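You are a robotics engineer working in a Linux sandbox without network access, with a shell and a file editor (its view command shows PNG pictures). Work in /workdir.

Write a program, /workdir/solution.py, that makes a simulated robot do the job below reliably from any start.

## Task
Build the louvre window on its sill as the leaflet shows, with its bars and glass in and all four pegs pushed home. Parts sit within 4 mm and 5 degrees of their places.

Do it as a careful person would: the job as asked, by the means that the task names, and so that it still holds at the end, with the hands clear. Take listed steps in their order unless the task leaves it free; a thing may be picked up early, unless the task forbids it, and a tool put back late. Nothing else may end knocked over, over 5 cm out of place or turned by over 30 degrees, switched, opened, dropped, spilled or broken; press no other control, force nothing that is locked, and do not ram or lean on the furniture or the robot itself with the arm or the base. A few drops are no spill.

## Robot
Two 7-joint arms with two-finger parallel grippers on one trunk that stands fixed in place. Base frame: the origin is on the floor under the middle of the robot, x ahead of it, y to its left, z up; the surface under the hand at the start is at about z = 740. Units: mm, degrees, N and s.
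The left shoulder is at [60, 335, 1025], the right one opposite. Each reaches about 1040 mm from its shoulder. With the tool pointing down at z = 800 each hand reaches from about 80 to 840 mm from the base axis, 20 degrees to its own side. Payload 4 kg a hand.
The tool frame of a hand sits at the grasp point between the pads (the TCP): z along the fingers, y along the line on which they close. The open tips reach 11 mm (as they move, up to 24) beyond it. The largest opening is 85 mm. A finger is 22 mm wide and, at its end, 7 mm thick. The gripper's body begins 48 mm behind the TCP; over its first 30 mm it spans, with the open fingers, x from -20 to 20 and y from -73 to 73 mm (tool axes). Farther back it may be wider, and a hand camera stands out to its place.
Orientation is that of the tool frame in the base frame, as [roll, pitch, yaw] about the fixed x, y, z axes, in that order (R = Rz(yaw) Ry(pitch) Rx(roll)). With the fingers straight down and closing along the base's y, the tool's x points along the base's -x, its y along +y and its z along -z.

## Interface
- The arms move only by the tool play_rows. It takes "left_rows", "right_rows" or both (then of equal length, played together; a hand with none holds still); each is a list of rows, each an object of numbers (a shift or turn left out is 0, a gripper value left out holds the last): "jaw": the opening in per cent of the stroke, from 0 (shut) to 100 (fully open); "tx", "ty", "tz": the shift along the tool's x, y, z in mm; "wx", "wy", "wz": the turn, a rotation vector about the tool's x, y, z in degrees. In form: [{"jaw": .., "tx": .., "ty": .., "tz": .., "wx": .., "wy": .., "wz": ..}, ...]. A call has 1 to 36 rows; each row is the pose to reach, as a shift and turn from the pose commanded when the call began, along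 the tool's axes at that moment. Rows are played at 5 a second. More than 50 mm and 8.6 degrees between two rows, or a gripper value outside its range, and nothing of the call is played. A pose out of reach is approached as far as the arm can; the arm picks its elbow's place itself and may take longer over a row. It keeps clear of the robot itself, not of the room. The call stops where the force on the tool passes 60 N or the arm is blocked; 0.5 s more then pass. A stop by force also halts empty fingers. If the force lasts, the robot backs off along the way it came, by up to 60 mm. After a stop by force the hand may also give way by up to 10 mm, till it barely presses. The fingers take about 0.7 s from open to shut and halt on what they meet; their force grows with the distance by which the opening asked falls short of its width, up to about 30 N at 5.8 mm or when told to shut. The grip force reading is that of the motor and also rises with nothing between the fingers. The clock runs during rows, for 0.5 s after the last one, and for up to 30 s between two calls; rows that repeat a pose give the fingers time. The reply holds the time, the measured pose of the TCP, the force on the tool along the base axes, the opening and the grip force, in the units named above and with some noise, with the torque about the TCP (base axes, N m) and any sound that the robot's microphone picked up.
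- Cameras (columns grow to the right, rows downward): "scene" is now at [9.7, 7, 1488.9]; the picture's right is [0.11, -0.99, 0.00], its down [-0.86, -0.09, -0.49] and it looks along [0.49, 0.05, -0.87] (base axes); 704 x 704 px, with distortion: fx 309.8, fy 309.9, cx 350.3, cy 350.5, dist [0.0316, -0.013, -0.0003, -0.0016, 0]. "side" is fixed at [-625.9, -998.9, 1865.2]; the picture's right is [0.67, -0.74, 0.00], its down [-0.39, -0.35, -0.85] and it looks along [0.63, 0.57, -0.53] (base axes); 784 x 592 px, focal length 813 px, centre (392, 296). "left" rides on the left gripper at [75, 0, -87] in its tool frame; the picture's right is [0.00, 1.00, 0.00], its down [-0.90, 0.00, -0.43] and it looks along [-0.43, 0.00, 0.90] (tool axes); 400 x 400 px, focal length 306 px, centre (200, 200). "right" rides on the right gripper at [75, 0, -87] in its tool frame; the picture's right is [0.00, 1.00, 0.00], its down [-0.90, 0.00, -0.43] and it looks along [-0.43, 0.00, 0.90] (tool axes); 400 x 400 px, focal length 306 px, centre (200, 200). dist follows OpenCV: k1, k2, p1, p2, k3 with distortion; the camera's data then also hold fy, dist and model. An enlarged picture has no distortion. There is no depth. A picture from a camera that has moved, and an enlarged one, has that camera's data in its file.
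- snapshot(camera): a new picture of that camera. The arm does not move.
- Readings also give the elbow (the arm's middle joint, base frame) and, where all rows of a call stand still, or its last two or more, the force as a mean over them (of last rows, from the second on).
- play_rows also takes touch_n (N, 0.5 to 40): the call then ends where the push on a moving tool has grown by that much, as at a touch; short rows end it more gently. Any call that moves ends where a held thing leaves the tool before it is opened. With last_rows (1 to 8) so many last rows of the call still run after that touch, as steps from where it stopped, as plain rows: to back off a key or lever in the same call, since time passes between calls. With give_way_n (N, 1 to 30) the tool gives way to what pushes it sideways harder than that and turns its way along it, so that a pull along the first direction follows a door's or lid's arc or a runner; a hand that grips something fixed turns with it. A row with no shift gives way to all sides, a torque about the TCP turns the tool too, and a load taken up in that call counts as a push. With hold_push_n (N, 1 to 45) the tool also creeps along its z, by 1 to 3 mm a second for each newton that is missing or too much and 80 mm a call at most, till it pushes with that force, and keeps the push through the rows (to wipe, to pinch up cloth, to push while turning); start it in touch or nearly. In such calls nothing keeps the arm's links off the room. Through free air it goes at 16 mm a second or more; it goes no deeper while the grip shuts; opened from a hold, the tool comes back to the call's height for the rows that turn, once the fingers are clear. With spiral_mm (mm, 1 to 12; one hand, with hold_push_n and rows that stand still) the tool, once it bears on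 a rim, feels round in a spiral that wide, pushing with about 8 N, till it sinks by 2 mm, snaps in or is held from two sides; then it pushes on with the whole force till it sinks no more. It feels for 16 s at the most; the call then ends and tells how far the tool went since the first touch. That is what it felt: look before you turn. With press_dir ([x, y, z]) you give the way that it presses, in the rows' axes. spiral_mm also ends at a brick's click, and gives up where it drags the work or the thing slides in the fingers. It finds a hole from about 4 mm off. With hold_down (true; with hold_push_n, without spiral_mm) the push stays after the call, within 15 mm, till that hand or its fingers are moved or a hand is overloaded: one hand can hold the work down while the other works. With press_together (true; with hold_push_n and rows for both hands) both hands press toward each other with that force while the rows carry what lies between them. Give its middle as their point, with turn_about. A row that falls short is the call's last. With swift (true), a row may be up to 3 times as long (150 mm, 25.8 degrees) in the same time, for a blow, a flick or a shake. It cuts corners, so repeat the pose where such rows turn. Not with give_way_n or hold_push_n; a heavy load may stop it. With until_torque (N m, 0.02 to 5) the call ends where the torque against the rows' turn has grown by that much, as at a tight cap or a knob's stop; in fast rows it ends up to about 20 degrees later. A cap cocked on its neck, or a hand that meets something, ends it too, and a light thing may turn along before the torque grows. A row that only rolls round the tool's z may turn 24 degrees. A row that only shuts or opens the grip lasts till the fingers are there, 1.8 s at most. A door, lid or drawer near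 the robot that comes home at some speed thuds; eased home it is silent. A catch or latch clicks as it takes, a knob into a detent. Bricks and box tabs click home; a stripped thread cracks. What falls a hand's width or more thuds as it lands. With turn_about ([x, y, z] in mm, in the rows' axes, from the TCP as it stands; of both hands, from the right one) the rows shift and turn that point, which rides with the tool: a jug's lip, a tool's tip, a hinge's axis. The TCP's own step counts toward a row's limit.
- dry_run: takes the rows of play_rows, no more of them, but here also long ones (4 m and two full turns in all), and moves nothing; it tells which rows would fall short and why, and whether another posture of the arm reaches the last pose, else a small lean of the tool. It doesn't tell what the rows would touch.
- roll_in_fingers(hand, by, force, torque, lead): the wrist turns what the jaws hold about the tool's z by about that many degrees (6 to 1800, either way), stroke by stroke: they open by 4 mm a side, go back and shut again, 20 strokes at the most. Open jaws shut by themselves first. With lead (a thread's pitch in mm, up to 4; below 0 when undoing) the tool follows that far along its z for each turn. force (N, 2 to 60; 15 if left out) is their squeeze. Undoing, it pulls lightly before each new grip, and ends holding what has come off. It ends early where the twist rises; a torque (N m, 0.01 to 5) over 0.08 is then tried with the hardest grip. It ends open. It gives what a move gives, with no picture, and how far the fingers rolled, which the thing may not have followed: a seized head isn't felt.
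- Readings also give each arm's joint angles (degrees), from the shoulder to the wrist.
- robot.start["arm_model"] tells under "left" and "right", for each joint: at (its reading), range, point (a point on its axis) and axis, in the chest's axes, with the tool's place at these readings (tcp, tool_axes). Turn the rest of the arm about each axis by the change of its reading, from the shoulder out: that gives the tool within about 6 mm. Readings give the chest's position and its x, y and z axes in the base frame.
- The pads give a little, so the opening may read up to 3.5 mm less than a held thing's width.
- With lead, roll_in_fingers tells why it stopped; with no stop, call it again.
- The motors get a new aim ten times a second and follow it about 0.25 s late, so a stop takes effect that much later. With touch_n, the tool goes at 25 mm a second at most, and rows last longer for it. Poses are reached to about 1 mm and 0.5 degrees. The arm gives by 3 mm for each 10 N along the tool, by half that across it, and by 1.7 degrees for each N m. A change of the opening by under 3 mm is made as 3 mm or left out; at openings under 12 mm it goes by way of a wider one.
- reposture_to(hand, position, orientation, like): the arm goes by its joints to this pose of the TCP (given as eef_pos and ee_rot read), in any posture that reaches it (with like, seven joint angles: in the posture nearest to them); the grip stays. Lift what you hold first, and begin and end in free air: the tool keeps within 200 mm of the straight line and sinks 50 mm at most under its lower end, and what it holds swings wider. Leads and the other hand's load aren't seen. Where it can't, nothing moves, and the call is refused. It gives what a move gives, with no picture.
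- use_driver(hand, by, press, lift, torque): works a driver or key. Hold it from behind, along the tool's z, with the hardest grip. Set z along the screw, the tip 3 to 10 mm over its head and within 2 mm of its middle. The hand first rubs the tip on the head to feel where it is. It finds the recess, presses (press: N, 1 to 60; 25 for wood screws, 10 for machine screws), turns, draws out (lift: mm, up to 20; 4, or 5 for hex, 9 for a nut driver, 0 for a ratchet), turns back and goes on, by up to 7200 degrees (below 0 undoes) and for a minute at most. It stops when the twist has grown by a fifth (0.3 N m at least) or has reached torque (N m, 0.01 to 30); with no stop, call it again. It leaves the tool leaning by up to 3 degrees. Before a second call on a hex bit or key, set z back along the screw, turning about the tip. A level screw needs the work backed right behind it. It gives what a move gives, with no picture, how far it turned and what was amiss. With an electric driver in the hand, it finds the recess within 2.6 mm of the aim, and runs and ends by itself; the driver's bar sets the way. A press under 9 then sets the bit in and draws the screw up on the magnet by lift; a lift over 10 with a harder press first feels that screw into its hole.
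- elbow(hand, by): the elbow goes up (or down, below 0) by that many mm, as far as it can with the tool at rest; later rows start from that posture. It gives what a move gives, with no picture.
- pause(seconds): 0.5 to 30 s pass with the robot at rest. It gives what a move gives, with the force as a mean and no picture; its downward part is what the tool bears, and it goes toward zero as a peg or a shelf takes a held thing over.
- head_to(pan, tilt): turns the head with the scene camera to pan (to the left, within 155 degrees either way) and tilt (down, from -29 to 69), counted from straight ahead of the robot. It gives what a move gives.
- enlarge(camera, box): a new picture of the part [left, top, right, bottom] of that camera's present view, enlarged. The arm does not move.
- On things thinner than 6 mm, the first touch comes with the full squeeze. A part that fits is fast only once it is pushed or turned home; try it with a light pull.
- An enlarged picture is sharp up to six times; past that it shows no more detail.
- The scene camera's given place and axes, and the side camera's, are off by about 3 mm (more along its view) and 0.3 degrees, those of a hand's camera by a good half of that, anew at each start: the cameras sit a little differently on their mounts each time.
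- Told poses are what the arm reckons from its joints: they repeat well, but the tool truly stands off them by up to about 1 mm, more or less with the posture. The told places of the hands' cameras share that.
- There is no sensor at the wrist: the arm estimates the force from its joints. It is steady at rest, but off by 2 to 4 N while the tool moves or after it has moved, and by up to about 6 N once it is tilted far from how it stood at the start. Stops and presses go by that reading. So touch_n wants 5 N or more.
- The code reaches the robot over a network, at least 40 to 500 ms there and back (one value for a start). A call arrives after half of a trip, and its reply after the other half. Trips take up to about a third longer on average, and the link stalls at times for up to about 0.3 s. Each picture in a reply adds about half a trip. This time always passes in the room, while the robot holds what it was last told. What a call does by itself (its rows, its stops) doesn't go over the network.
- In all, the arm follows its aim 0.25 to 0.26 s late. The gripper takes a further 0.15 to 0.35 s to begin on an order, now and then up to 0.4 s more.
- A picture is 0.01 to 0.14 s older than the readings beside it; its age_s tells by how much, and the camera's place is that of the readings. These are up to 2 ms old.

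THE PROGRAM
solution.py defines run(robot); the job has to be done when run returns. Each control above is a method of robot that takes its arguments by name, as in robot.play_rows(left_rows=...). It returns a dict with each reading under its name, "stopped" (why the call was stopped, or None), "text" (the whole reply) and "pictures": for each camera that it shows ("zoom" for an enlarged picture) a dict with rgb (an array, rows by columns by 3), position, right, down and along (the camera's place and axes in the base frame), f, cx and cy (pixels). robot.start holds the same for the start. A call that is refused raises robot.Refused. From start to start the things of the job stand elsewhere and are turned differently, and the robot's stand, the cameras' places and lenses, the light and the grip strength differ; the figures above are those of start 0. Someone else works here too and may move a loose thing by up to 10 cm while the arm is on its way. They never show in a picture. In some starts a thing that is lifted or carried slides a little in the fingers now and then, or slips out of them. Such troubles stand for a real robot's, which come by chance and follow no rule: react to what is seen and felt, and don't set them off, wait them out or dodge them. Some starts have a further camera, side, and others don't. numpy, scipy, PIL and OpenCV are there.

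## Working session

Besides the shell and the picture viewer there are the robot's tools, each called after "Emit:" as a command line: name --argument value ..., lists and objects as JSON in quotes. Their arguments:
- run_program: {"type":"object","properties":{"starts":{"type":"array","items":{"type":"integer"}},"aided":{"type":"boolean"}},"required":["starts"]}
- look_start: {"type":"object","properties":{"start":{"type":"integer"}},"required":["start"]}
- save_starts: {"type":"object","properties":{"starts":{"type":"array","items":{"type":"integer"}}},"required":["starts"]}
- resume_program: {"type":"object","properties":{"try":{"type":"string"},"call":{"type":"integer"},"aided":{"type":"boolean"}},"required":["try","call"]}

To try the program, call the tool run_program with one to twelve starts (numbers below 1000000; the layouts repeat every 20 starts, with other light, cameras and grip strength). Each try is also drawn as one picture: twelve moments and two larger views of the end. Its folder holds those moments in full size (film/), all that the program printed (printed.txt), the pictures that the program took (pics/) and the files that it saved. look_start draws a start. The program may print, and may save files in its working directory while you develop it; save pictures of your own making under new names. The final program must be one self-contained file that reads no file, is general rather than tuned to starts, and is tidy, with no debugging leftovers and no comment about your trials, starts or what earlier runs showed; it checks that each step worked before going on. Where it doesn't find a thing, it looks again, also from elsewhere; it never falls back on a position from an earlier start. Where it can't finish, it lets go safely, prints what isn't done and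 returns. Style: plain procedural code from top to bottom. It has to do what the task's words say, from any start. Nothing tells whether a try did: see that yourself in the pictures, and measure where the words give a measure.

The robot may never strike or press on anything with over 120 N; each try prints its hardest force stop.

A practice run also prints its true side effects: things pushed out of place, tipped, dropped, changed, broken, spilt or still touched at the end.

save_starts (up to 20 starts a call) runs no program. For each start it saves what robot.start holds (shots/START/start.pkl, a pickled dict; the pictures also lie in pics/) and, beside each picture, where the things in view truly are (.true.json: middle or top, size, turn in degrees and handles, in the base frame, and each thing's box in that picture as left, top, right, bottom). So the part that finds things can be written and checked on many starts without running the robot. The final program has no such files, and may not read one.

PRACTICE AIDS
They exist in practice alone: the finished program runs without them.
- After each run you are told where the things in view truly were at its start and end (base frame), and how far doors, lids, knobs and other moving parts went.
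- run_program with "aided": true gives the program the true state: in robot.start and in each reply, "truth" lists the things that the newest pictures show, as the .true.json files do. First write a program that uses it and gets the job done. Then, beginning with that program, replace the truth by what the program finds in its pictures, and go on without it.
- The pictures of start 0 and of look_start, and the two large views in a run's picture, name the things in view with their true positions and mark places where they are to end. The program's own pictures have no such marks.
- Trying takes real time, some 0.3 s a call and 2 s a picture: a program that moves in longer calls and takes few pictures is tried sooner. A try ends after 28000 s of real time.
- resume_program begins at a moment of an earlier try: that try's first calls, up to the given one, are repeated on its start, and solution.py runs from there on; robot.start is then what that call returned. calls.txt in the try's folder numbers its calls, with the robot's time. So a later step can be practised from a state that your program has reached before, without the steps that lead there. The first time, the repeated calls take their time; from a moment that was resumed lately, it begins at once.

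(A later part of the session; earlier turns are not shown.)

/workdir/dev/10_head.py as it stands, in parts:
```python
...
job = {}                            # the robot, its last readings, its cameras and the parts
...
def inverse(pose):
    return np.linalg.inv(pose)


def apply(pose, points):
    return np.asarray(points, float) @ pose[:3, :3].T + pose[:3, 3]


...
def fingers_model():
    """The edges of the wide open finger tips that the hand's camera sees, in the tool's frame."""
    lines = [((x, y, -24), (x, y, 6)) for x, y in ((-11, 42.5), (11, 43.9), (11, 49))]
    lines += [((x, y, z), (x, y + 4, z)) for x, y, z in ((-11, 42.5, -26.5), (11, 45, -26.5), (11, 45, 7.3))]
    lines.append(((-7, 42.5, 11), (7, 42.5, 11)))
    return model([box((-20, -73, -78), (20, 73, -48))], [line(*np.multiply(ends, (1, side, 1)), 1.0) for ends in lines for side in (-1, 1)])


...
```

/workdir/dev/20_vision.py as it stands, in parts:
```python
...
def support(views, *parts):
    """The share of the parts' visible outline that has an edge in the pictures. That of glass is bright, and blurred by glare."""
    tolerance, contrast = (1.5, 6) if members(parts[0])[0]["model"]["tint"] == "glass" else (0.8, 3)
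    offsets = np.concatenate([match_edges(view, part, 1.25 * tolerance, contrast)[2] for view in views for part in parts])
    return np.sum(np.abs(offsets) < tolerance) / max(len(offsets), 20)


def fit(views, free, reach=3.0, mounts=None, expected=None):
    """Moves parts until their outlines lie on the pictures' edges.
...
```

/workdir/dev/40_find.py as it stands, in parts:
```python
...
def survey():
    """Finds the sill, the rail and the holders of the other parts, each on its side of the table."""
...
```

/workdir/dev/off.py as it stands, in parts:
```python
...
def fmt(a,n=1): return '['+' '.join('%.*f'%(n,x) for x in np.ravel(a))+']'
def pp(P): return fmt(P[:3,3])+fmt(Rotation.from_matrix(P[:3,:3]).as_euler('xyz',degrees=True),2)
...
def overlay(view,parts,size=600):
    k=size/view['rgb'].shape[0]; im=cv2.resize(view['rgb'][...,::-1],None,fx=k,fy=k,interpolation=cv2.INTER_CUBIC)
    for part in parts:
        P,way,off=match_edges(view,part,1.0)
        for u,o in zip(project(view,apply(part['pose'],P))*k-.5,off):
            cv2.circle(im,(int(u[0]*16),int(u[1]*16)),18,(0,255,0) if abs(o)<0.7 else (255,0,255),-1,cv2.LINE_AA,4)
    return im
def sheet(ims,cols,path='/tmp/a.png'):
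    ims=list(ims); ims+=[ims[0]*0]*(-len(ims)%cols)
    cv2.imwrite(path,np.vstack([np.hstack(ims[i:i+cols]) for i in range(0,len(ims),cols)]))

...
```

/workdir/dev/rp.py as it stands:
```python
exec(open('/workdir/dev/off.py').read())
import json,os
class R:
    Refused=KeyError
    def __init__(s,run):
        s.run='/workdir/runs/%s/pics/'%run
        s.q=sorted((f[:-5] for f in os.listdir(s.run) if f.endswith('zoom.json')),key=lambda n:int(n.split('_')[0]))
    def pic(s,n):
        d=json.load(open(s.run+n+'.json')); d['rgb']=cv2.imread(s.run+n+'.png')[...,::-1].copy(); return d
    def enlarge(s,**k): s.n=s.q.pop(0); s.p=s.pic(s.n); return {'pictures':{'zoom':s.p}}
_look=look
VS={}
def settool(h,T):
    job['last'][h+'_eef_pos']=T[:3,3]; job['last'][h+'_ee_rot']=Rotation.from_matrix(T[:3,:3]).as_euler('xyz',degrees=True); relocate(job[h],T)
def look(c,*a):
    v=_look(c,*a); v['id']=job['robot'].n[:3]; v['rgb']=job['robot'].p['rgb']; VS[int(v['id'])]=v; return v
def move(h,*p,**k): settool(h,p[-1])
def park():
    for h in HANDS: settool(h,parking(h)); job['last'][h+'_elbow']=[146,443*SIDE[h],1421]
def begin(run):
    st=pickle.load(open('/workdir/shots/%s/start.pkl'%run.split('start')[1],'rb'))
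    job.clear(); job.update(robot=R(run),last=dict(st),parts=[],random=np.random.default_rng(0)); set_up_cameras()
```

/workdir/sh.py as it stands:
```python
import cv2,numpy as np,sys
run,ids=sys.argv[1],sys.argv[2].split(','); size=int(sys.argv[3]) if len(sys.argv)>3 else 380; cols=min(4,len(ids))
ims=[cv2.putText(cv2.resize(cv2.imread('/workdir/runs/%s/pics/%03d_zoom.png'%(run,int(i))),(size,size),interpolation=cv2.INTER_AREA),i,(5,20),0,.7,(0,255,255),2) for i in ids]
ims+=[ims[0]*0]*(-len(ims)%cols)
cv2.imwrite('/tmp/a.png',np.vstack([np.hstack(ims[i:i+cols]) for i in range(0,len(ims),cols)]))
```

View /tmp/a.png

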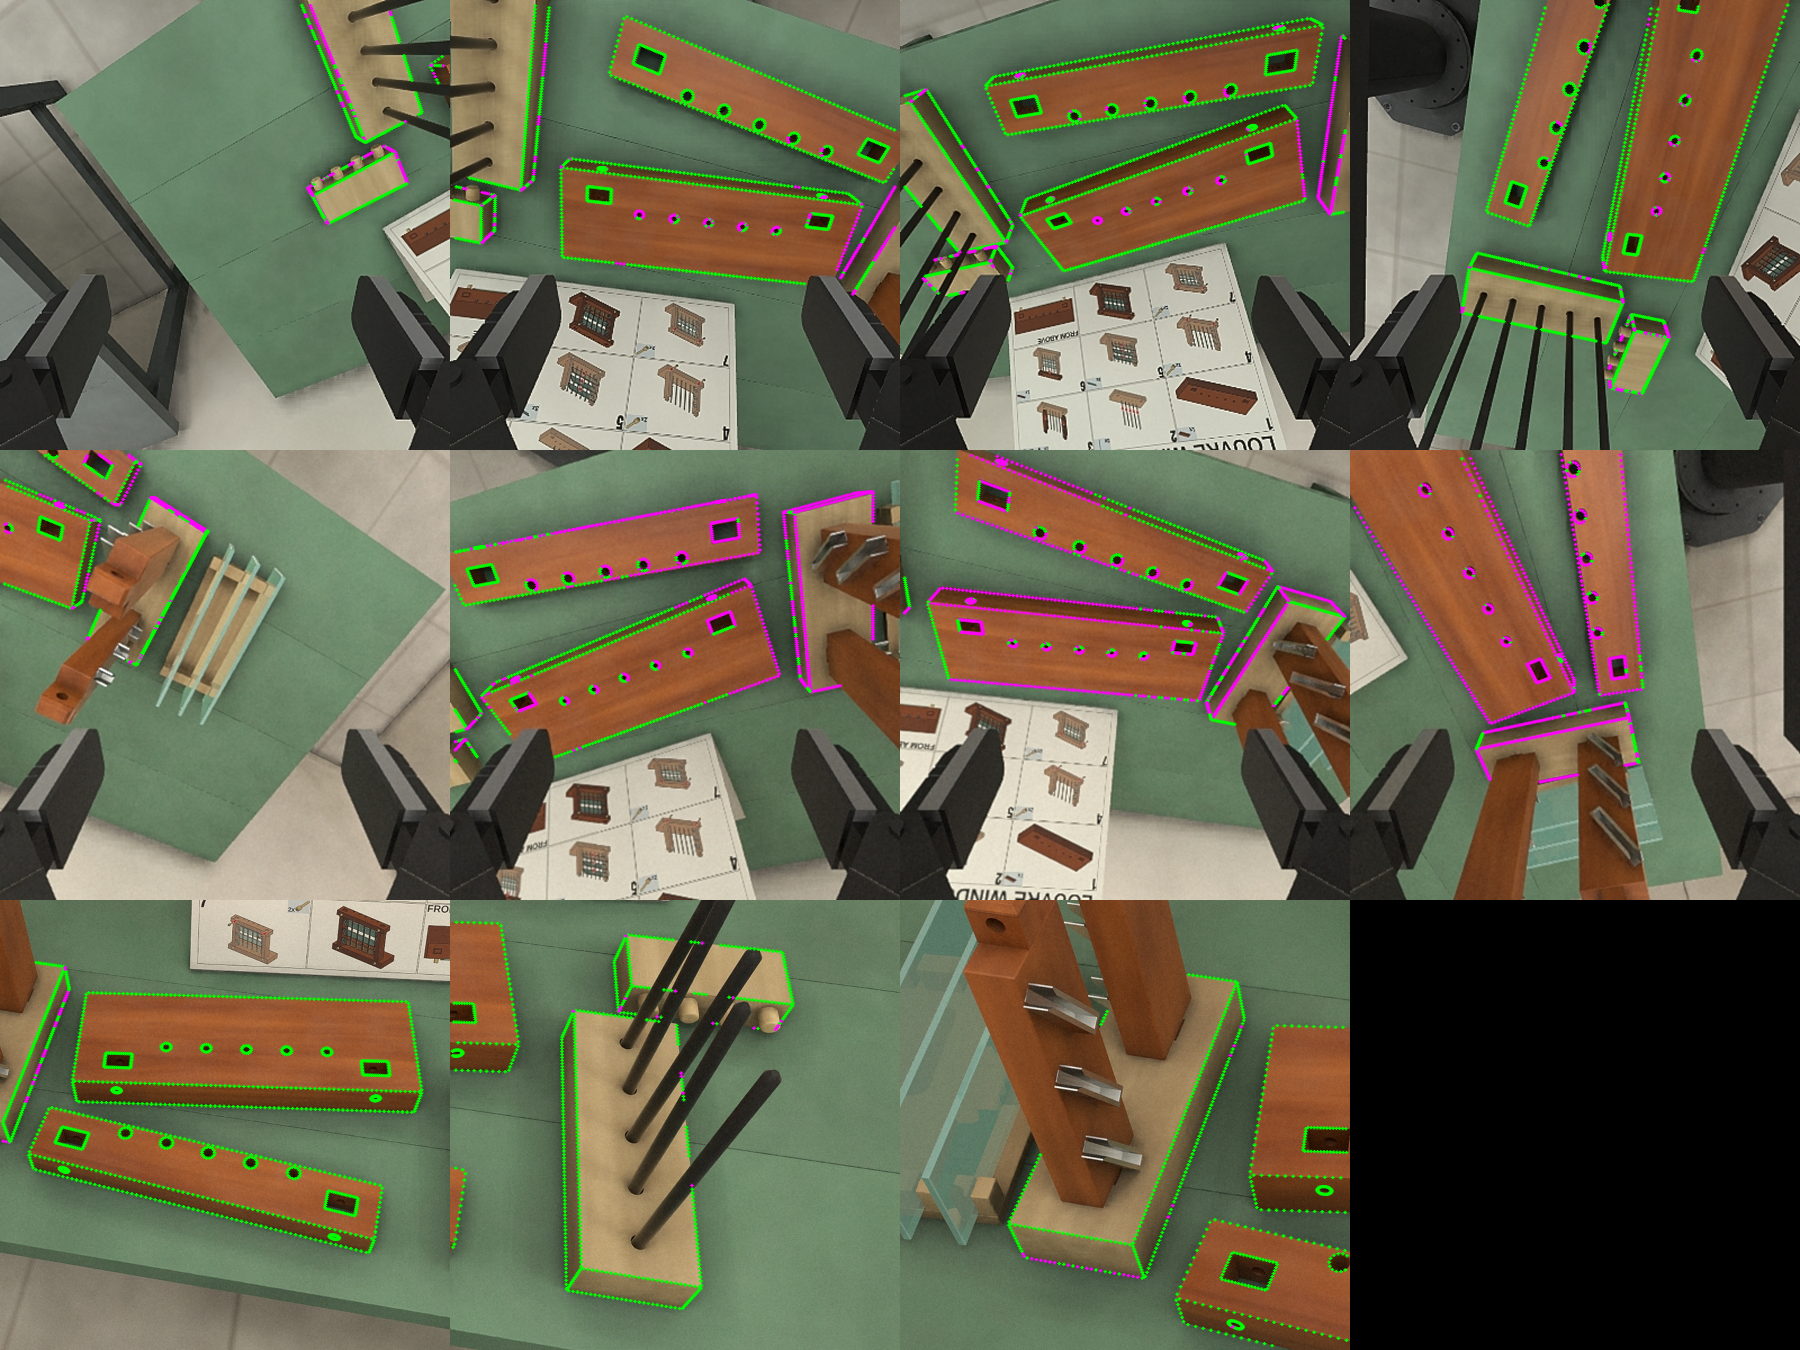

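```bash
cd /workdir && cat > dev/t41.py <<'E'
exec(open('/workdir/dev/rp.py').read())
begin('092_start164')
_fm=fit_mounts
def fit_mounts(close,far,things):
    r=_fm(close,far,things)
    fingers={"model": fingers_model(), "pose": np.eye(4)}
    IM=[]
    for h,vs in(('right',close[:4]),('left',close[4:])):
        told=job[h]['on_tool']
        own=[{**v,'told':told,'pose':told@job[h]['mount'],'arms':[]} for v in vs]
        print(h,'finger support',support(own,fingers), 'f',vs[0]['f'], job[h]['f']); IM.append(overlay(own[1],[fingers],800))
        fixed=[(t,np.zeros(6)) for t in things]
        w=[dict(v) for v in vs]
        m=fit(w,fixed,5.0,{h:(5,5,5,1,1,1)})[h]; m=fit(w,fixed,2.0,{h:(5,5,5,1,1,1)})[h]
        print(' free mount',pp(m),fmt([support([v],*things) for v in w],2))
        own=[{**v,'told':told,'pose':told@m,'arms':[]} for v in vs]; print(' finger support',support(own,fingers))
        for v in vs:
            u=dict(v); m=fit([u],fixed,5.0,{h:(5,5,5,1,1,1)})[h];m=fit([u],fixed,2.0,{h:(5,5,5,1,1,1)})[h]
            print('  view',v['id'],pp(m),'%.2f'%support([u],*things),'world shift',fmt((u['pose']-v['pose'])[:3,3]),'at sill',fmt(apply(u['pose']@inverse(v['pose']),things[0]['pose'][:3,3])-things[0]['pose'][:3,3]))
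    sheet(IM,2)
    sys.exit()
survey()
E
python dev/t41.py | tail -16
```

```text
jamb stand [529.0 325.8 780.0][0.00 -0.00 -0.93] [0.00 0.35 0.28 0.00 0.76 0.19 0.47 0.23 0.91 0.00 0.99]
agreement [0.87 0.96 0.42 0.44 1.00 1.00]
right finger support 0.9944196428571429 f 306.5 306.5
 free mount [-1.0 -0.0 2.4][-0.20 -0.11 -0.36] [0.49 0.90 0.88 0.91]
 finger support 0.9935344827586207
  view 015 [0.4 -0.8 2.7][-0.24 -0.14 -0.39] 0.92 world shift [0.5 2.1 -0.7] at sill [0.4 0.9 -1.9]
  view 018 [-0.7 1.1 2.7][-0.04 -0.16 -0.34] 0.91 world shift [0.7 1.3 0.1] at sill [0.1 -0.1 -0.5]
  view 021 [-1.1 -0.3 2.8][-0.23 -0.11 -0.36] 0.90 world shift [0.1 0.6 -0.7] at sill [0.2 -0.3 -0.5]
  view 023 [-1.6 0.5 2.5][-0.16 -0.03 -0.35] 0.89 world shift [0.2 -0.3 -0.0] at sill [0.0 -0.2 -0.1]
left finger support 0.9967672413793104 f 306.5 306.5
 free mount [-5.7 -1.5 -2.5][-0.36 1.02 0.11] [0.43 0.33 0.65 0.70]
 finger support 0.4575892857142857
  view 026 [1.6 -1.3 -1.6][-0.14 0.35 -0.07] 0.80 world shift [-1.1 0.3 1.2] at sill [-0.3 0.2 1.6]
  view 028 [2.4 -0.8 -1.4][-0.03 0.29 -0.19] 0.81 world shift [0.1 1.5 1.2] at sill [-0.7 1.5 0.9]
  view 031 [2.5 -0.0 -0.3][-0.18 0.28 -0.17] 0.87 world shift [0.2 1.7 0.8] at sill [0.5 1.3 1.0]
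  view 033 [-0.5 1.2 -1.5][-0.14 0.39 -0.13] 0.86 world shift [1.7 1.0 2.1] at sill [1.7 1.3 2.2]
```

View /tmp/a.png

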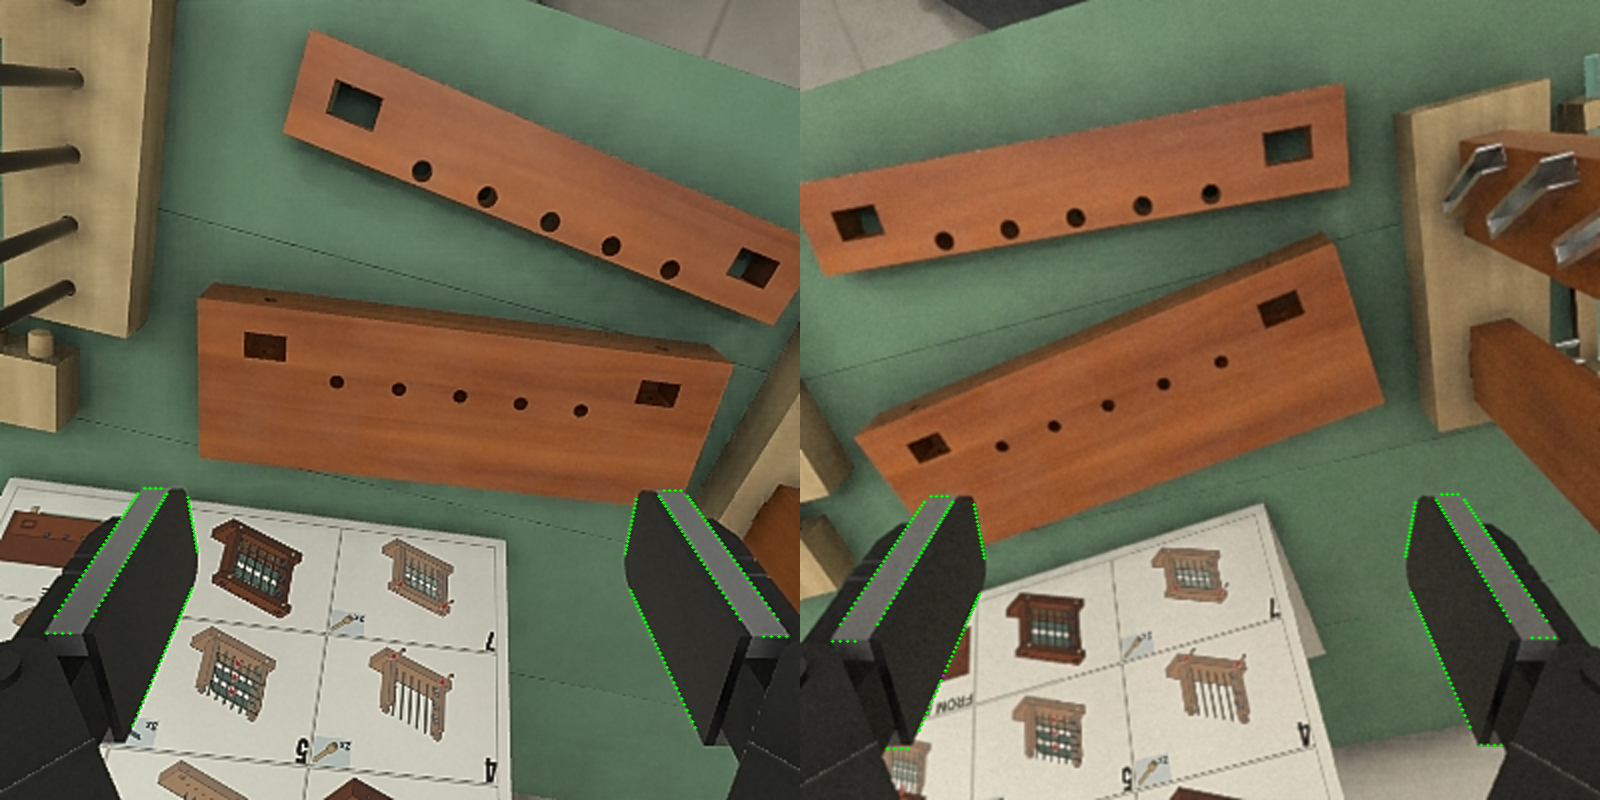

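View /workdir/runs/092_start167/film.png

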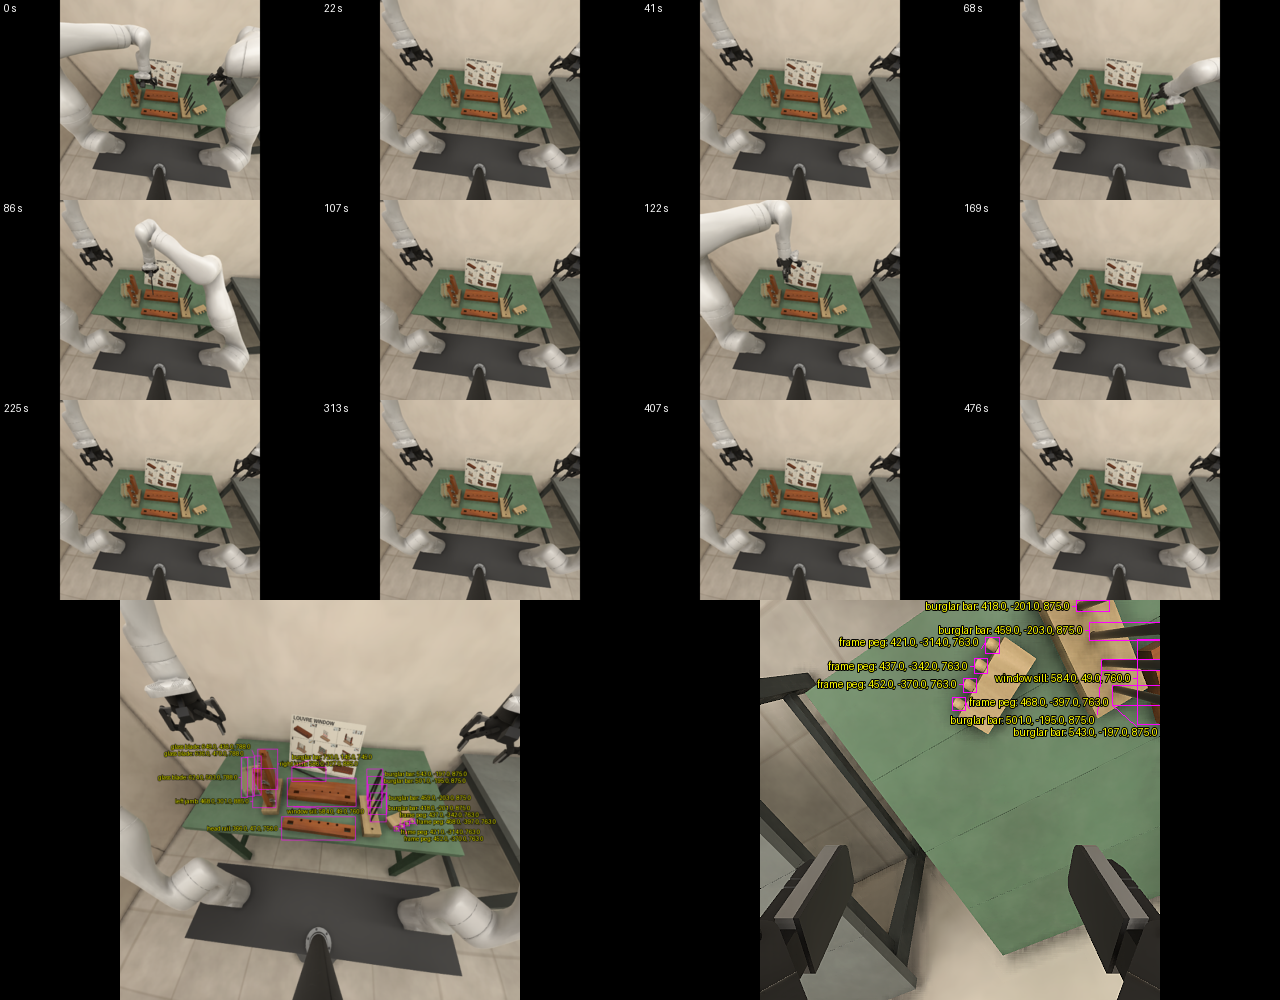

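```bash
cd /workdir && cat dev/70_recover.py; sed -n 30,170p runs/092_start167/calls.txt | awk '{printf "%s:%s:%s ", $1,$2,substr($4,1,4)}'; ls runs/092_start167/pics/*zoom.png | xargs -n1 basename | sed 's/_zoom.png//' | tr '\n' ' '
```

```text
# ---------------------------------------------------------------- parts that went astray

# The core of each kind of part: a box, as its pose (x along its length) and half its size, and its colour.
CORES = {"bar": (shift(z=BAR_LENGTH / 2) @ turn("y", -90), np.array([BAR_LENGTH / 2, 4.6, 4.6]), "iron"),
         "jamb": (shift(z=JAMB_HEIGHT / 2) @ turn("y", -90), np.array([JAMB_HEIGHT / 2, 14, 29]), "wood"),
         "peg": (shift(17), np.array([33, 4.1, 4.1]), "beech"),
         "glass blade": (shift(z=38) @ turn("z", 90), np.array([123, 2.5, 38]), "pane"),
         "head rail": (shift(z=-16) @ turn("z", 90), np.array([175.0, 29, 16]), "wood")}
HALF_TURNS = [np.eye(4), turn("y", 180), turn("x", 180), turn("z", 180)]
CUBE = box_edges(box((-1, -1, -1), (1, 1, 1)), 0.08)[:, :3]
MEETING = np.array([370.0, 0.0, 1150.0])    # where a part goes from hand to hand
HOVER = 60.0


def furniture():
    """The table, and the leaflet that stands behind the sill."""
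    return [box((0, -900, 0), (1200, 900, TABLE)), box((150, -230, -40), (300, 230, 260), job["sill"]["pose"])]


def solids_but(part):
    return furniture() + [solid for other in job["parts"] if other is not part for solid in solids_of(other)]


def inside(points, solids, margin=0.0):
    return np.any([(np.abs(apply(inverse(pose), points)) < half + margin).all(-1) for pose, half in solids], axis=0)


def unexplained(view, part):
    """The view without the hands and the edges of all other things, and paler where those have the part's colour."""
    def hull(points):
        return cv2.convexHull(project(view, points).astype(np.int32))

    tint = CORES[part["name"]][2]
    edges, colours = np.ones((2, view["size"], view["size"]), np.float32)
    for other in job["parts"]:
        if other is not part and other["model"]["solids"]:
            points, along = np.split(outline(view, other), 2, axis=1)
            strokes = project(view, apply(other["pose"], np.stack([points - 2.5 * along, points + 2.5 * along], 1)))
            width = 2 + 2 * view["f"] / norm(between(view["pose"], other["pose"])[:3])
            cv2.polylines(edges, list(strokes.astype(np.int32)), False, 0, int(width))
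            if other["model"]["tint"] == part["model"]["tint"]:
                cv2.fillConvexPoly(colours, hull(corners(other)), 0.6)
    for points in map(box_corners, view["arms"]):
        if apply(inverse(view["pose"]), points)[:, 2].min() > 0:
            cv2.fillConvexPoly(colours, hull(points), 0)
    return {**view, "slopes": [slope * edges[..., None] for slope in view["slopes"]], tint: likeness(view, tint) * colours}


def rate_cores(views, part, twists, grain):
    """How well the views show the part's core at each pose, which has to rest on something and be clear of the other things."""
    _, half, tint = CORES[part["name"]]
    edges = box_edges(box(-half, half), half[0] / 8)
    spots = np.outer(np.linspace(-0.9, 0.9, 9), half) * (1, 0.5, 0.5)
    turns = Rotation.from_rotvec(twists[:, 3:], degrees=True)
    rating = 0
    for view in views:
        eyes = turns.inv().apply(view["pose"][:3, 3] - twists[:, :3])
        rim = (np.trunc(1.001 * edges[:, :3] / half) * eyes[:, None] > half).sum(2) == 1
        rating += rate_poses(view, np.eye(4), edges, {tint: spots}, twists, grain, rim + 1e-6)
    foot = twists[:, 2] - np.abs(turns.as_matrix()[:, 2]) @ half - TABLE
    return rating * (foot > -4) * np.where(foot < 50, 1, 0.85) * ~inside(twists[:, :3], solids_but(part), 1)


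def hunt(views, part, point, reach):
    """Gives the pose of the part's core that suits the views best, in any attitude and up to reach mm beside the point."""
    _, half, tint = CORES[part["name"]]
    random = job["random"]
    points = np.c_[point[:2] + random.uniform(-reach, reach, (400000, 2)), TABLE + 290 * random.random(400000) ** 2]
    points = points[~inside(points, solids_but(part), 1)]
    merit = sum(sample(likeness(view, tint), np.resize(project(view, points), (400, 1000, 2))).ravel()[:len(points)] for view in views)
    points = points[np.argsort(random.random(len(points)) * len(views) / 2 - merit)[:6000]]
    angles = random.uniform(-180, 180, (180000, 3))
    angles[::2, :2] = np.round(angles[::2, :2] / 90) * 90
    twists = np.c_[np.repeat(points, 30, axis=0), Rotation.from_euler("xyz", angles, degrees=True).as_rotvec(degrees=True)]
    for grain, kept in ((12, 2000), (9, 1000), (6, 500), (4, 300), (3, 200), (2, 100), (1.5, 100), (1.5, 1)):
        grain = min(grain, half[0] / 7)
        rating = np.concatenate([rate_cores(views, part, twists[i:i + 4000], grain) for i in range(0, len(twists), 4000)])
        best = np.repeat(twists[np.argsort(-rating)[:kept]], 25, axis=0)
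        jitter = random.normal(0, grain / 2, best.shape) * random.exponential(1, (len(best), 1)) * (np.arange(len(best)) % 25 > 0)[:, None]
        turns = Rotation.from_rotvec(best[:, 3:], degrees=True)
        twists = np.c_[best[:, :3] + turns.apply(jitter[:, :3] * (2, 1, 1)),
                       (turns * Rotation.from_rotvec(jitter[:, 3:] / (half[1:].max(), half[0], half[0]))).as_rotvec(degrees=True)]
    note("hunt", [v["id"] for v in views], pp(from_twist(best[0])), "%.2f" % (rating.max() / len(views)))  #D
    return from_twist(best[0])


def recognise(views, part, poses):
    """Fits a part whose core has about one of the poses, whichever way round it lies. Tells whether it is seen there."""
    core, half, _ = CORES[part["name"]]
    found, swing = [], 16 if part["name"] == "peg" else 2
    for pose in poses:
        for flip in HALF_TURNS[:2 if half[1] == half[2] else 4]:
            part["pose"] = pose @ flip @ inverse(core)
            measure_about(views, part, pose, (16, 3, 3, 6, swing, swing), (8, 4, 4, 8, 2 * swing, 2 * swing))
            free = ~inside(apply(part["pose"] @ core, 0.7 * half * CUBE), solids_but(part))
            found.append((free.mean() * np.mean(sorted(support([view], part) for view in views)[1:]), part["pose"]))
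    seen, part["pose"] = max(found, key=lambda result: result[0])
    note("recognise", pp(part["pose"] @ core), fmt([f[0] for f in found], 2), fmt([support([v], part) for v in views], 2)); draw(views, [part])  #D
    return seen > (0.66 if part["model"]["tint"] == "wood" else 0.78)


def look_round(point, radius):
    """Views of a place on the table, from the head and from three sides with the nearer hand."""
    park()
    views = [look("scene", point, radius)]
    hand = free_hands(point[1])[0]
    for ahead, aside, spin in ((0, 110, 0), (110, 0, 90), (-100, 0, 90)):
        x, y = np.clip(point[:2] + (ahead, aside * SIDE[hand]), (300, -600), (680, 600))
        spin += max(np.degrees(np.arctan2(abs(y) - SHOULDER["left"][1], x)), 0) * 1.3
        travel(hand, aloft(hand, shift(x, y) @ pointing(0, spin * SIDE[hand]), CLEAR + 20), opening=85)
        views.append(look(hand, point, radius))
    return views


def locate(part):
    """Finds a part that lies about, searching ever farther from where it was lost. Gives the views that show it."""
    core, half, _ = CORES[part["name"]]
    last = part["pose"]
    for aside, reach in [(0, 80)] * (part["name"] == "peg") + [(0, 220), (0, 400), (250, 300), (-250, 300)]:
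        point = np.r_[(last @ core)[:2, 3] + (0, aside), TABLE + 40]
        views = [unexplained(view, part) for view in look_round(point, reach)]
        point = hunt(views, part, point, reach)[:3, 3]
        for _ in range(2):
            views = look_round(point, half[0] + 40)
            poses = [hunt(shown, part, point, half[0] / 2 + 10) for shown in ([unexplained(view, part) for view in views], views)]
            if recognise(views, part, poses):
                return views
            point = (part["pose"] @ core)[:3, 3]
    part["pose"] = last
    raise Lost("cannot find the " + part["name"])


def usual_grips(part):
    """The grips by which a part can be fitted. Each comes with the turn of the part into itself that makes it the usual one."""
    core, (_, usual, width) = CORES[part["name"]][0], GRIPS[part["name"]]
    rolls = range(0, 360, 15) if part["model"]["rounds"] else [0]
    flips = HALF_TURNS[:{"bar": 2, "head rail": 2, "glass blade": 4}.get(part["name"], 1)]
    turns = [core @ turn("x", roll) @ flip @ inverse(core) for roll in rolls for flip in flips]
    return [{"tool": same @ raised(usual, higher), "width": width, "cost": higher, "turn": same} for same in turns for higher in (0, 6)]


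def grips_on(part, hand):
    """The ways in which a hand may take a part, with their costs: as it is held for fitting, or anywhere round its core."""
    core, half, _ = CORES[part["name"]]
    fitter = hand == GRIPS[part["name"]][0]
    grips = usual_grips(part) if fitter else []
    rolls = range(0, 360, 12 if part["model"]["rounds"] else 90)
    places = np.linspace(-1, 1, 15) * (112 if part["name"] == "bar" else min(63, 0.7 * half[0]))
    for roll, along, depth, lean, spin in itertools.product(rolls, places, (28, 20, 14, 9, 7.5, 4), (0, -20, 20), (0, 180)):
        across, deep = half[1:] if roll % 180 == 0 else half[:0:-1]
        if min(1.4 * deep, 12) < depth < 2 * deep + 10:
            tool = core @ turn("x", roll) @ shift(along, 0, deep - depth) @ pointing(lean, spin) @ shift(z=-finger_reach(2 * across))
            grips.append({"tool": tool, "width": 2 * across, "cost": 90 + 60 * fitter + abs(lean) / 2 + 200 / depth, "turn": None})
    return grips


def awkwardness(hand, tools, liked):
    """How hard each pose of the tool is for the arm: its reach, the bend and turn of its wrist, the way that it points."""
    way = tools[:, :3, 2]
    arm = tools[:, :3, 3] - WRIST * way - SHOULDER[hand]
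    reach = norm(arm)
    bend = np.degrees(np.arccos((arm * way).sum(1) / reach)) - np.interp(reach, (250, 500, 660, 730), (96, 57, 30, 8))
    slant = np.degrees(np.arccos(np.clip(way @ liked / norm(liked), -1, 1)))
    excess = [reach - 680, 280 - reach, 3 * (bend - 105), np.abs(wrist_turn(hand, tools)[0] - 20) - 155, 3 * (slant - 50)]
    return slant / 2 + 4 * np.maximum(excess, 0).sum(0)


def clash(solids, way, others):
    """Whether boxes that arrive along the way meet the other boxes: so they do if no plane parts some pair."""
    mine, theirs = (np.array([pose[:3].T * np.r_[half - 0.7, 1][:, None] for pose, half in boxes]) for boxes in (solids, others))
    mine, theirs = np.repeat(mine, len(others), axis=0), np.tile(theirs, (len(solids), 1, 1))
    spans = np.concatenate([mine[:, :3], theirs[:, :3], np.tile(200 * way, (len(mine), 1, 1))], axis=1)
    first, second = np.triu_indices(7, 1)
    planes = np.cross(spans[:, first], spans[:, second])
    apart = np.abs(planes @ (mine[:, 3] - 200 * way - theirs[:, 3])[..., None])[..., 0]
    return not (apart > np.abs(planes @ spans.swapaxes(1, 2)).sum(2) + 1e-6).any(1).all()


def rank_grips(part, hand, poses, cost_of):
    """The hand's grips on the part, each with the one of the part's poses that suits it best, as (cost, hand, grip, pose)."""
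    middles = (poses @ CORES[part["name"]][0])[:, :2, 3]
    ranked = []
    for grip in grips_on(part, hand):
        tools = poses @ grip["tool"]
        lever = norm(tools[:, :2, 3] - middles)
        costs = grip["cost"] + cost_of(tools @ shift(z=-HOVER)) + lever / 4 + np.maximum(lever - 60, 0)
        ranked.append((costs.min(), hand, grip, poses[costs.argmin()]))
    return [choice for choice in ranked if choice[0] < 350]


def open_hand(part, grip, aside=0.0, back=0.0):
    """The boxes round the open hand at a grip, its finger tips as far ahead as when it has shut."""
    opening = min(grip["width"] + 14, 85)
    ahead = finger_reach(grip["width"]) - finger_reach(opening)
    return hand_solids(part["pose"] @ grip["tool"] @ shift(0, aside, ahead - back), opening)


def leaves_room(part, hand, grip):
    """Whether the hand that fits the part, if it is not this one, can take it over from this grip."""
    fitter, giver = GRIPS[part["name"]][0], [(pose, half + 5) for pose, half in open_hand(part, grip)]
    return hand == fitter or any(not clash(open_hand(part, usual), (part["pose"] @ usual["tool"])[:3, 2], giver)
                                 for usual in usual_grips(part))


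def first_workable(part, choices, is_clear, moves):
    """The cheapest choice that is clear of other things and that the arms can follow, of those unlike any tried before."""
    tried = part.setdefault("tried", [])
    for cost, hand, grip, pose in sorted(choices, key=lambda choice: choice[0])[:12000]:
        tool = pose @ grip["tool"]
        if any(norm(tool[:3, 3] - old[:3, 3]) < 20 and np.trace(tool[:3, :3].T @ old[:3, :3]) > 2.8 for old in tried):
            continue
        if is_clear(grip, pose) and leaves_room(part, hand, grip):
            tried.append(tool)
            note("plan", hand, "%.0f" % cost, grip["turn"] is not None, grip.get("aside", ""), grip["width"], pp(tool), len(tried))  #D
            if all(can_follow(*move) for move in moves(hand, grip, pose)):
                return hand, grip, pose
    tried.clear()
    raise Trouble("no hand can get at the " + part["name"])


def plan_fetch(part, former):
    """The hand and grip for a part that lies about, rather one like the tool's former pose.

    For a low part, a finger may first shove a neighbour aside.
    """
    others = solids_but(part)
    firm = furniture() + [solid for other in job["parts"] if other["holder"] or other is part for solid in solids_of(other)]

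    def is_clear(grip, pose):
        way, aside = (pose @ grip["tool"])[:3, 2], grip["aside"]
        return not (clash(open_hand(part, grip), way, firm) or clash(open_hand(part, grip, aside), way, others)
                    or clash(open_hand(part, grip, aside, HOVER), -UP, others + solids_of(part)))

    def moves(hand, grip, pose):
        tool = pose @ grip["tool"]
        return [(hand, [*route(hand, tool @ shift(z=-HOVER)), tool @ shift(z=-HOVER), tool, backed(tool, 85)])]

    choices = []
    for hand in free_hands(0):
        for cost, _, grip, pose in rank_grips(part, hand, part["pose"][None], lambda tools: awkwardness(hand, tools, -UP)):
            cost += 15 - 5 * np.sum((former * (pose @ grip["tool"]))[:3, :3])
            low = np.ptp(corners(part)[:, 2]) < 22 and abs((pose @ grip["tool"])[2, 1]) < 0.15
            choices += [(cost + 60 * bool(aside) + abs(aside), hand, {**grip, "aside": aside}, pose)
                        for aside in ((0, -8, 8, -16, 16, -24, 24) if low else (0,))]
    return first_workable(part, choices, is_clear, moves)[:2]


def from_meeting(hand, tool):
    """The poses that lead an empty hand from a part in the other one to where it parks."""
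    hover = tool @ shift(z=-HOVER)
    return [hover, *turning(hand, shift(y=180 * SIDE[hand]) @ hover, parking(hand))]


def uprighting(hand, part, tool):
    """The poses that turn a part in its usual grip upright."""
    usual = GRIPS[part["name"]][1]
    return turning(hand, tool, shift(*tool[:3, 3] - usual[:3, 3]) @ usual)


def plan_passing(giver, taker):
    """The taker's grip on the part that the giver holds, and the part's pose for that."""
    part = held(giver)
    others = [(pose, half + 4) for pose, half in hand_solids(tool_pose(giver), job[giver]["width"] + 14)] + solids_of(part)

    def is_clear(grip, pose):
        inward = (part["pose"] @ inverse(pose))[:3, 1] * SIDE[giver]
        return not (clash(open_hand(part, grip), (part["pose"] @ grip["tool"])[:3, 2], others)
                    or clash(open_hand(part, grip, 0, HOVER), inward, others))

    def moves(_, grip, pose):
        giving, taking = tool_for(giver, pose), pose @ grip["tool"]
        after = [] if grip["turn"] is None else uprighting(taker, part, taking)
        return [(giver, turning(giver, tool_pose(giver), giving) + from_meeting(giver, giving)),
                (taker, [*from_meeting(taker, taking)[::-1], taking, *after])]

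    poses = np.tile(shift(*MEETING), (6000, 1, 1))
    poses[:, :3, :3] = Rotation.random(len(poses), job["random"]).as_matrix()
    poses = poses @ inverse(CORES[part["name"]][0])
    costs = awkwardness(giver, tool_for(giver, poses), np.array([0.3, -0.8 * SIDE[giver], -0.5]))
    poses, costs = poses[costs < 30], costs[costs < 30]
    choices = rank_grips(part, taker, poses, lambda tools: costs + awkwardness(taker, tools, np.array([0.3, -0.7 * SIDE[taker], -0.7])))
    return first_workable(part, choices, is_clear, moves)[1:]


def seize(hand, part, grip):
    """Goes in along the fingers and takes the part."""
    start, goal, aside = tool_pose(hand), part["pose"] @ grip["tool"], grip.get("aside", 0)
    settle(hand, goal @ shift(0, aside, 10 - HOVER))
    if aside and feel(hand, goal @ shift(0, aside, -16), 8, stride=4.0):
        move(hand, goal @ shift(0, -3 * np.sign(aside), -16), goal @ shift(z=-16), stride=3.0)
    feel(hand, goal, 8, stride=4.0)
    note("seize", fmt(between(goal, tool_pose(hand))))  #D
    if not (norm(between(goal, tool_pose(hand))) < 4 and close_on(hand, part, grip["width"])):
        set_jaws(hand, grip["width"] + 14)
        move(hand, start, stride=15.0)
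        raise Trouble("cannot get hold of the " + part["name"])
    part["tried"].clear()
    if grip["turn"] is not None:
        part.update(pose=part["pose"] @ grip["turn"], astray=False)


def fetch_stray(part):
    """Takes up a part that lies about, with whichever hand and grip can get at it."""
    for holder in (job["rack"], job["block"], job["stand"]):
        attempt(find, holder)
    former = part["pose"] @ GRIPS[part["name"]][1]
    views = locate(part)
    park()
    hand, grip = plan_fetch(part, former)
    travel(hand, part["pose"] @ grip["tool"] @ shift(0, grip["aside"], -HOVER), grip["width"] + 14)
    views.append(look(hand))
    fit(views, [(part, (2, 2, 2, 2, 2, 2))])
    note("near", fmt([support([v], part) for v in views], 2)); draw(views[-1:], [part])  #D
    seize(hand, part, grip)
    if part["name"] == "peg":
        sunk = inside(apply(part["pose"], np.outer(np.arange(PEG_SHAFT), (1, 0, 0))), solids_but(part)).sum()
        move(hand, tool_for(hand, part["pose"] @ shift(-sunk - 4 if sunk else 0)), stride=6.0)
    move(hand, backed(tool_pose(hand), 85), stride=10.0)
    job[hand]["trail"] = [tool_pose(hand)]


def pass_over(part):
    """Passes the held part to the other hand, unless it turns out to have swung in the fingers."""
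    giver, taker = HANDS if part["holder"] is job["left"] else HANDS[::-1]
    if contents(job[taker]):
        retrace(taker)
        put_down(taker)
        park()
    aside = shift(*MEETING + (50, 250 * SIDE[giver], 0) - (part["pose"] @ CORES[part["name"]][0])[:3, 3])
    move(giver, raised(tool_pose(giver), max(CLEAR - 50 - corners(part)[:, 2].min(), 0)), aside @ tool_pose(giver), stride=25.0)
    grip, pose = plan_passing(giver, taker)
    move(giver, *turning(giver, tool_pose(giver), tool_for(giver, pose)), stride=25.0)
    way = from_meeting(taker, part["pose"] @ grip["tool"])
    move(taker, *way[::-1], stride=25.0, opening=grip["width"] + 14)
    views, before = [look(taker), look("scene", corners(part), 60)], part["pose"]
    for span in ((10, 4, 10, 6, 10, 4), (25, 4, 20, 6, 90, 4)):
        part["pose"] = before
        seen = measure_about(views, part, tool_pose(giver), span, np.array(span) / 2)
        note("offered", fmt(between(before, part["pose"])), fmt([support([v], part) for v in views], 2), job["last"][giver + "_joint angles"]); draw(views, [part])  #D
        if seen > 0.7:
            break
    else:
        part["pose"] = before
    if seen > 0.7 and norm(between(before @ grip["tool"], part["pose"] @ grip["tool"])) < 20:
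        seize(taker, part, grip)
        set_jaws(giver, job[giver]["width"] + 14)
        move(giver, *from_meeting(giver, tool_pose(giver)), stride=25.0)
    else:
        move(taker, *way, stride=25.0)
    park()


def recover(part):
    """Brings a part that is astray into the usual grip of its hand, and holds it upright."""
    if part["holder"] is None:
        fetch_stray(part)
    for _ in range(3):
        if part["astray"]:
            pass_over(part)
    hand = GRIPS[part["name"]][0]
    if laden(hand) and not part["astray"] and (part["name"] in ("bar", "jamb") or tool_pose(hand)[2, 3] > CLEAR):
        move(hand, *uprighting(hand, part, tool_pose(hand)))
        job[hand]["trail"] = [tool_pose(hand)]
30:48.7:enla 31:52.2:play 32:52.3:enla 33:52.4:enla 34:52.6:enla 35:61.5:enla 36:62.6:enla 37:67.7:play 38:67.8:enla 39:69.0:play 40:71.8:play 41:73.4:play 42:75.2:play 43:78.1:play 44:79.1:play 45:79.2:enla 46:79.3:enla 47:81.3:play 48:81.4:enla 49:81.6:enla 50:83.3:play 51:83.3:enla 52:83.5:enla 53:85.8:play 54:86.8:play 55:87.8:play 56:92.6:play 57:93.6:play 58:95.4:play 59:96.8:play 60:98.2:play 61:103.1:play 62:106.5:repo 63:106.6:enla 64:107.3:enla 65:107.9:enla 66:108.6:enla 67:109.1:enla 68:109.9:enla 69:110.2:enla 70:111.1:enla 71:111.5:enla 72:114.4:play 73:114.5:enla 74:118.8:play 75:118.9:enla 76:121.6:play 77:121.7:enla 78:135.4:play 79:135.6:enla 80:138.8:play 81:138.9:enla 82:143.2:play 83:143.3:enla 84:146.0:play 85:146.1:enla 86:168.7:play 87:168.8:enla 88:172.1:play 89:172.2:enla 90:176.4:play 91:176.5:enla 92:179.2:play 93:179.3:enla 94:201.4:play 95:201.5:enla 96:204.4:play 97:204.5:enla 98:208.8:play 99:208.9:enla 100:211.5:play 101:211.6:enla 102:224.8:play 103:224.9:enla 104:228.2:play 105:228.3:enla 106:232.6:play 107:232.7:enla 108:235.3:play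 109:235.4:enla 110:255.7:play 111:255.8:enla 112:259.1:play 113:259.2:enla 114:263.5:play 115:263.6:enla 116:266.2:play 117:266.4:enla 118:289.5:play 119:289.6:enla 120:292.3:play 121:292.4:enla 122:296.3:play 123:296.4:enla 124:299.4:play 125:299.5:enla 126:313.2:play 127:313.3:enla 128:316.4:play 129:316.5:enla 130:320.5:play 131:320.7:enla 132:323.4:play 133:323.4:enla 134:349.1:play 135:349.2:enla 136:352.3:play 137:352.4:enla 138:356.4:play 139:356.6:enla 140:359.2:play 141:359.3:enla 142:383.4:play 143:383.5:enla 144:387.3:play 145:387.4:enla 146:391.7:play 147:391.8:enla 148:394.5:play 149:394.6:enla 150:406.9:play 151:407.0:enla 152:409.5:play 153:409.6:enla 154:413.8:play 155:413.9:enla 156:416.6:play 157:416.7:enla 158:441.1:play 159:441.2:enla 160:443.7:play 161:443.8:enla 162:448.1:play 163:448.3:enla 164:451.1:play 165:451.2:enla 166:475.9:play 009 010 011 012 013 014 015 016 018 019 020 022 025 027 030 032 034 037 039 040 041 042 044 047 056 057 059 060 062 063 078 079 080 081 082 083 084 085 086 089 091 094 097 099 102 104 107 109 111 114 117 119 121 123 126 128 130 132 135 137 139 141 144 146 148 150 153 155 157 159 162 164 166 168 171 173 175 177 180 182 184 186 189 191 193 195 
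```

```bash
cd /workdir && cat runs/092_start167/printed.txt; python sh.py 092_start167 56,57,59,60,62,63,78,86,89,91,94,97 420
```

```text
Stopping, as cannot find the bar.
Not in place: head rail, bar, bar, bar, bar, bar, jamb, jamb, glass blade, glass blade, glass blade, peg, peg, peg, peg.
```

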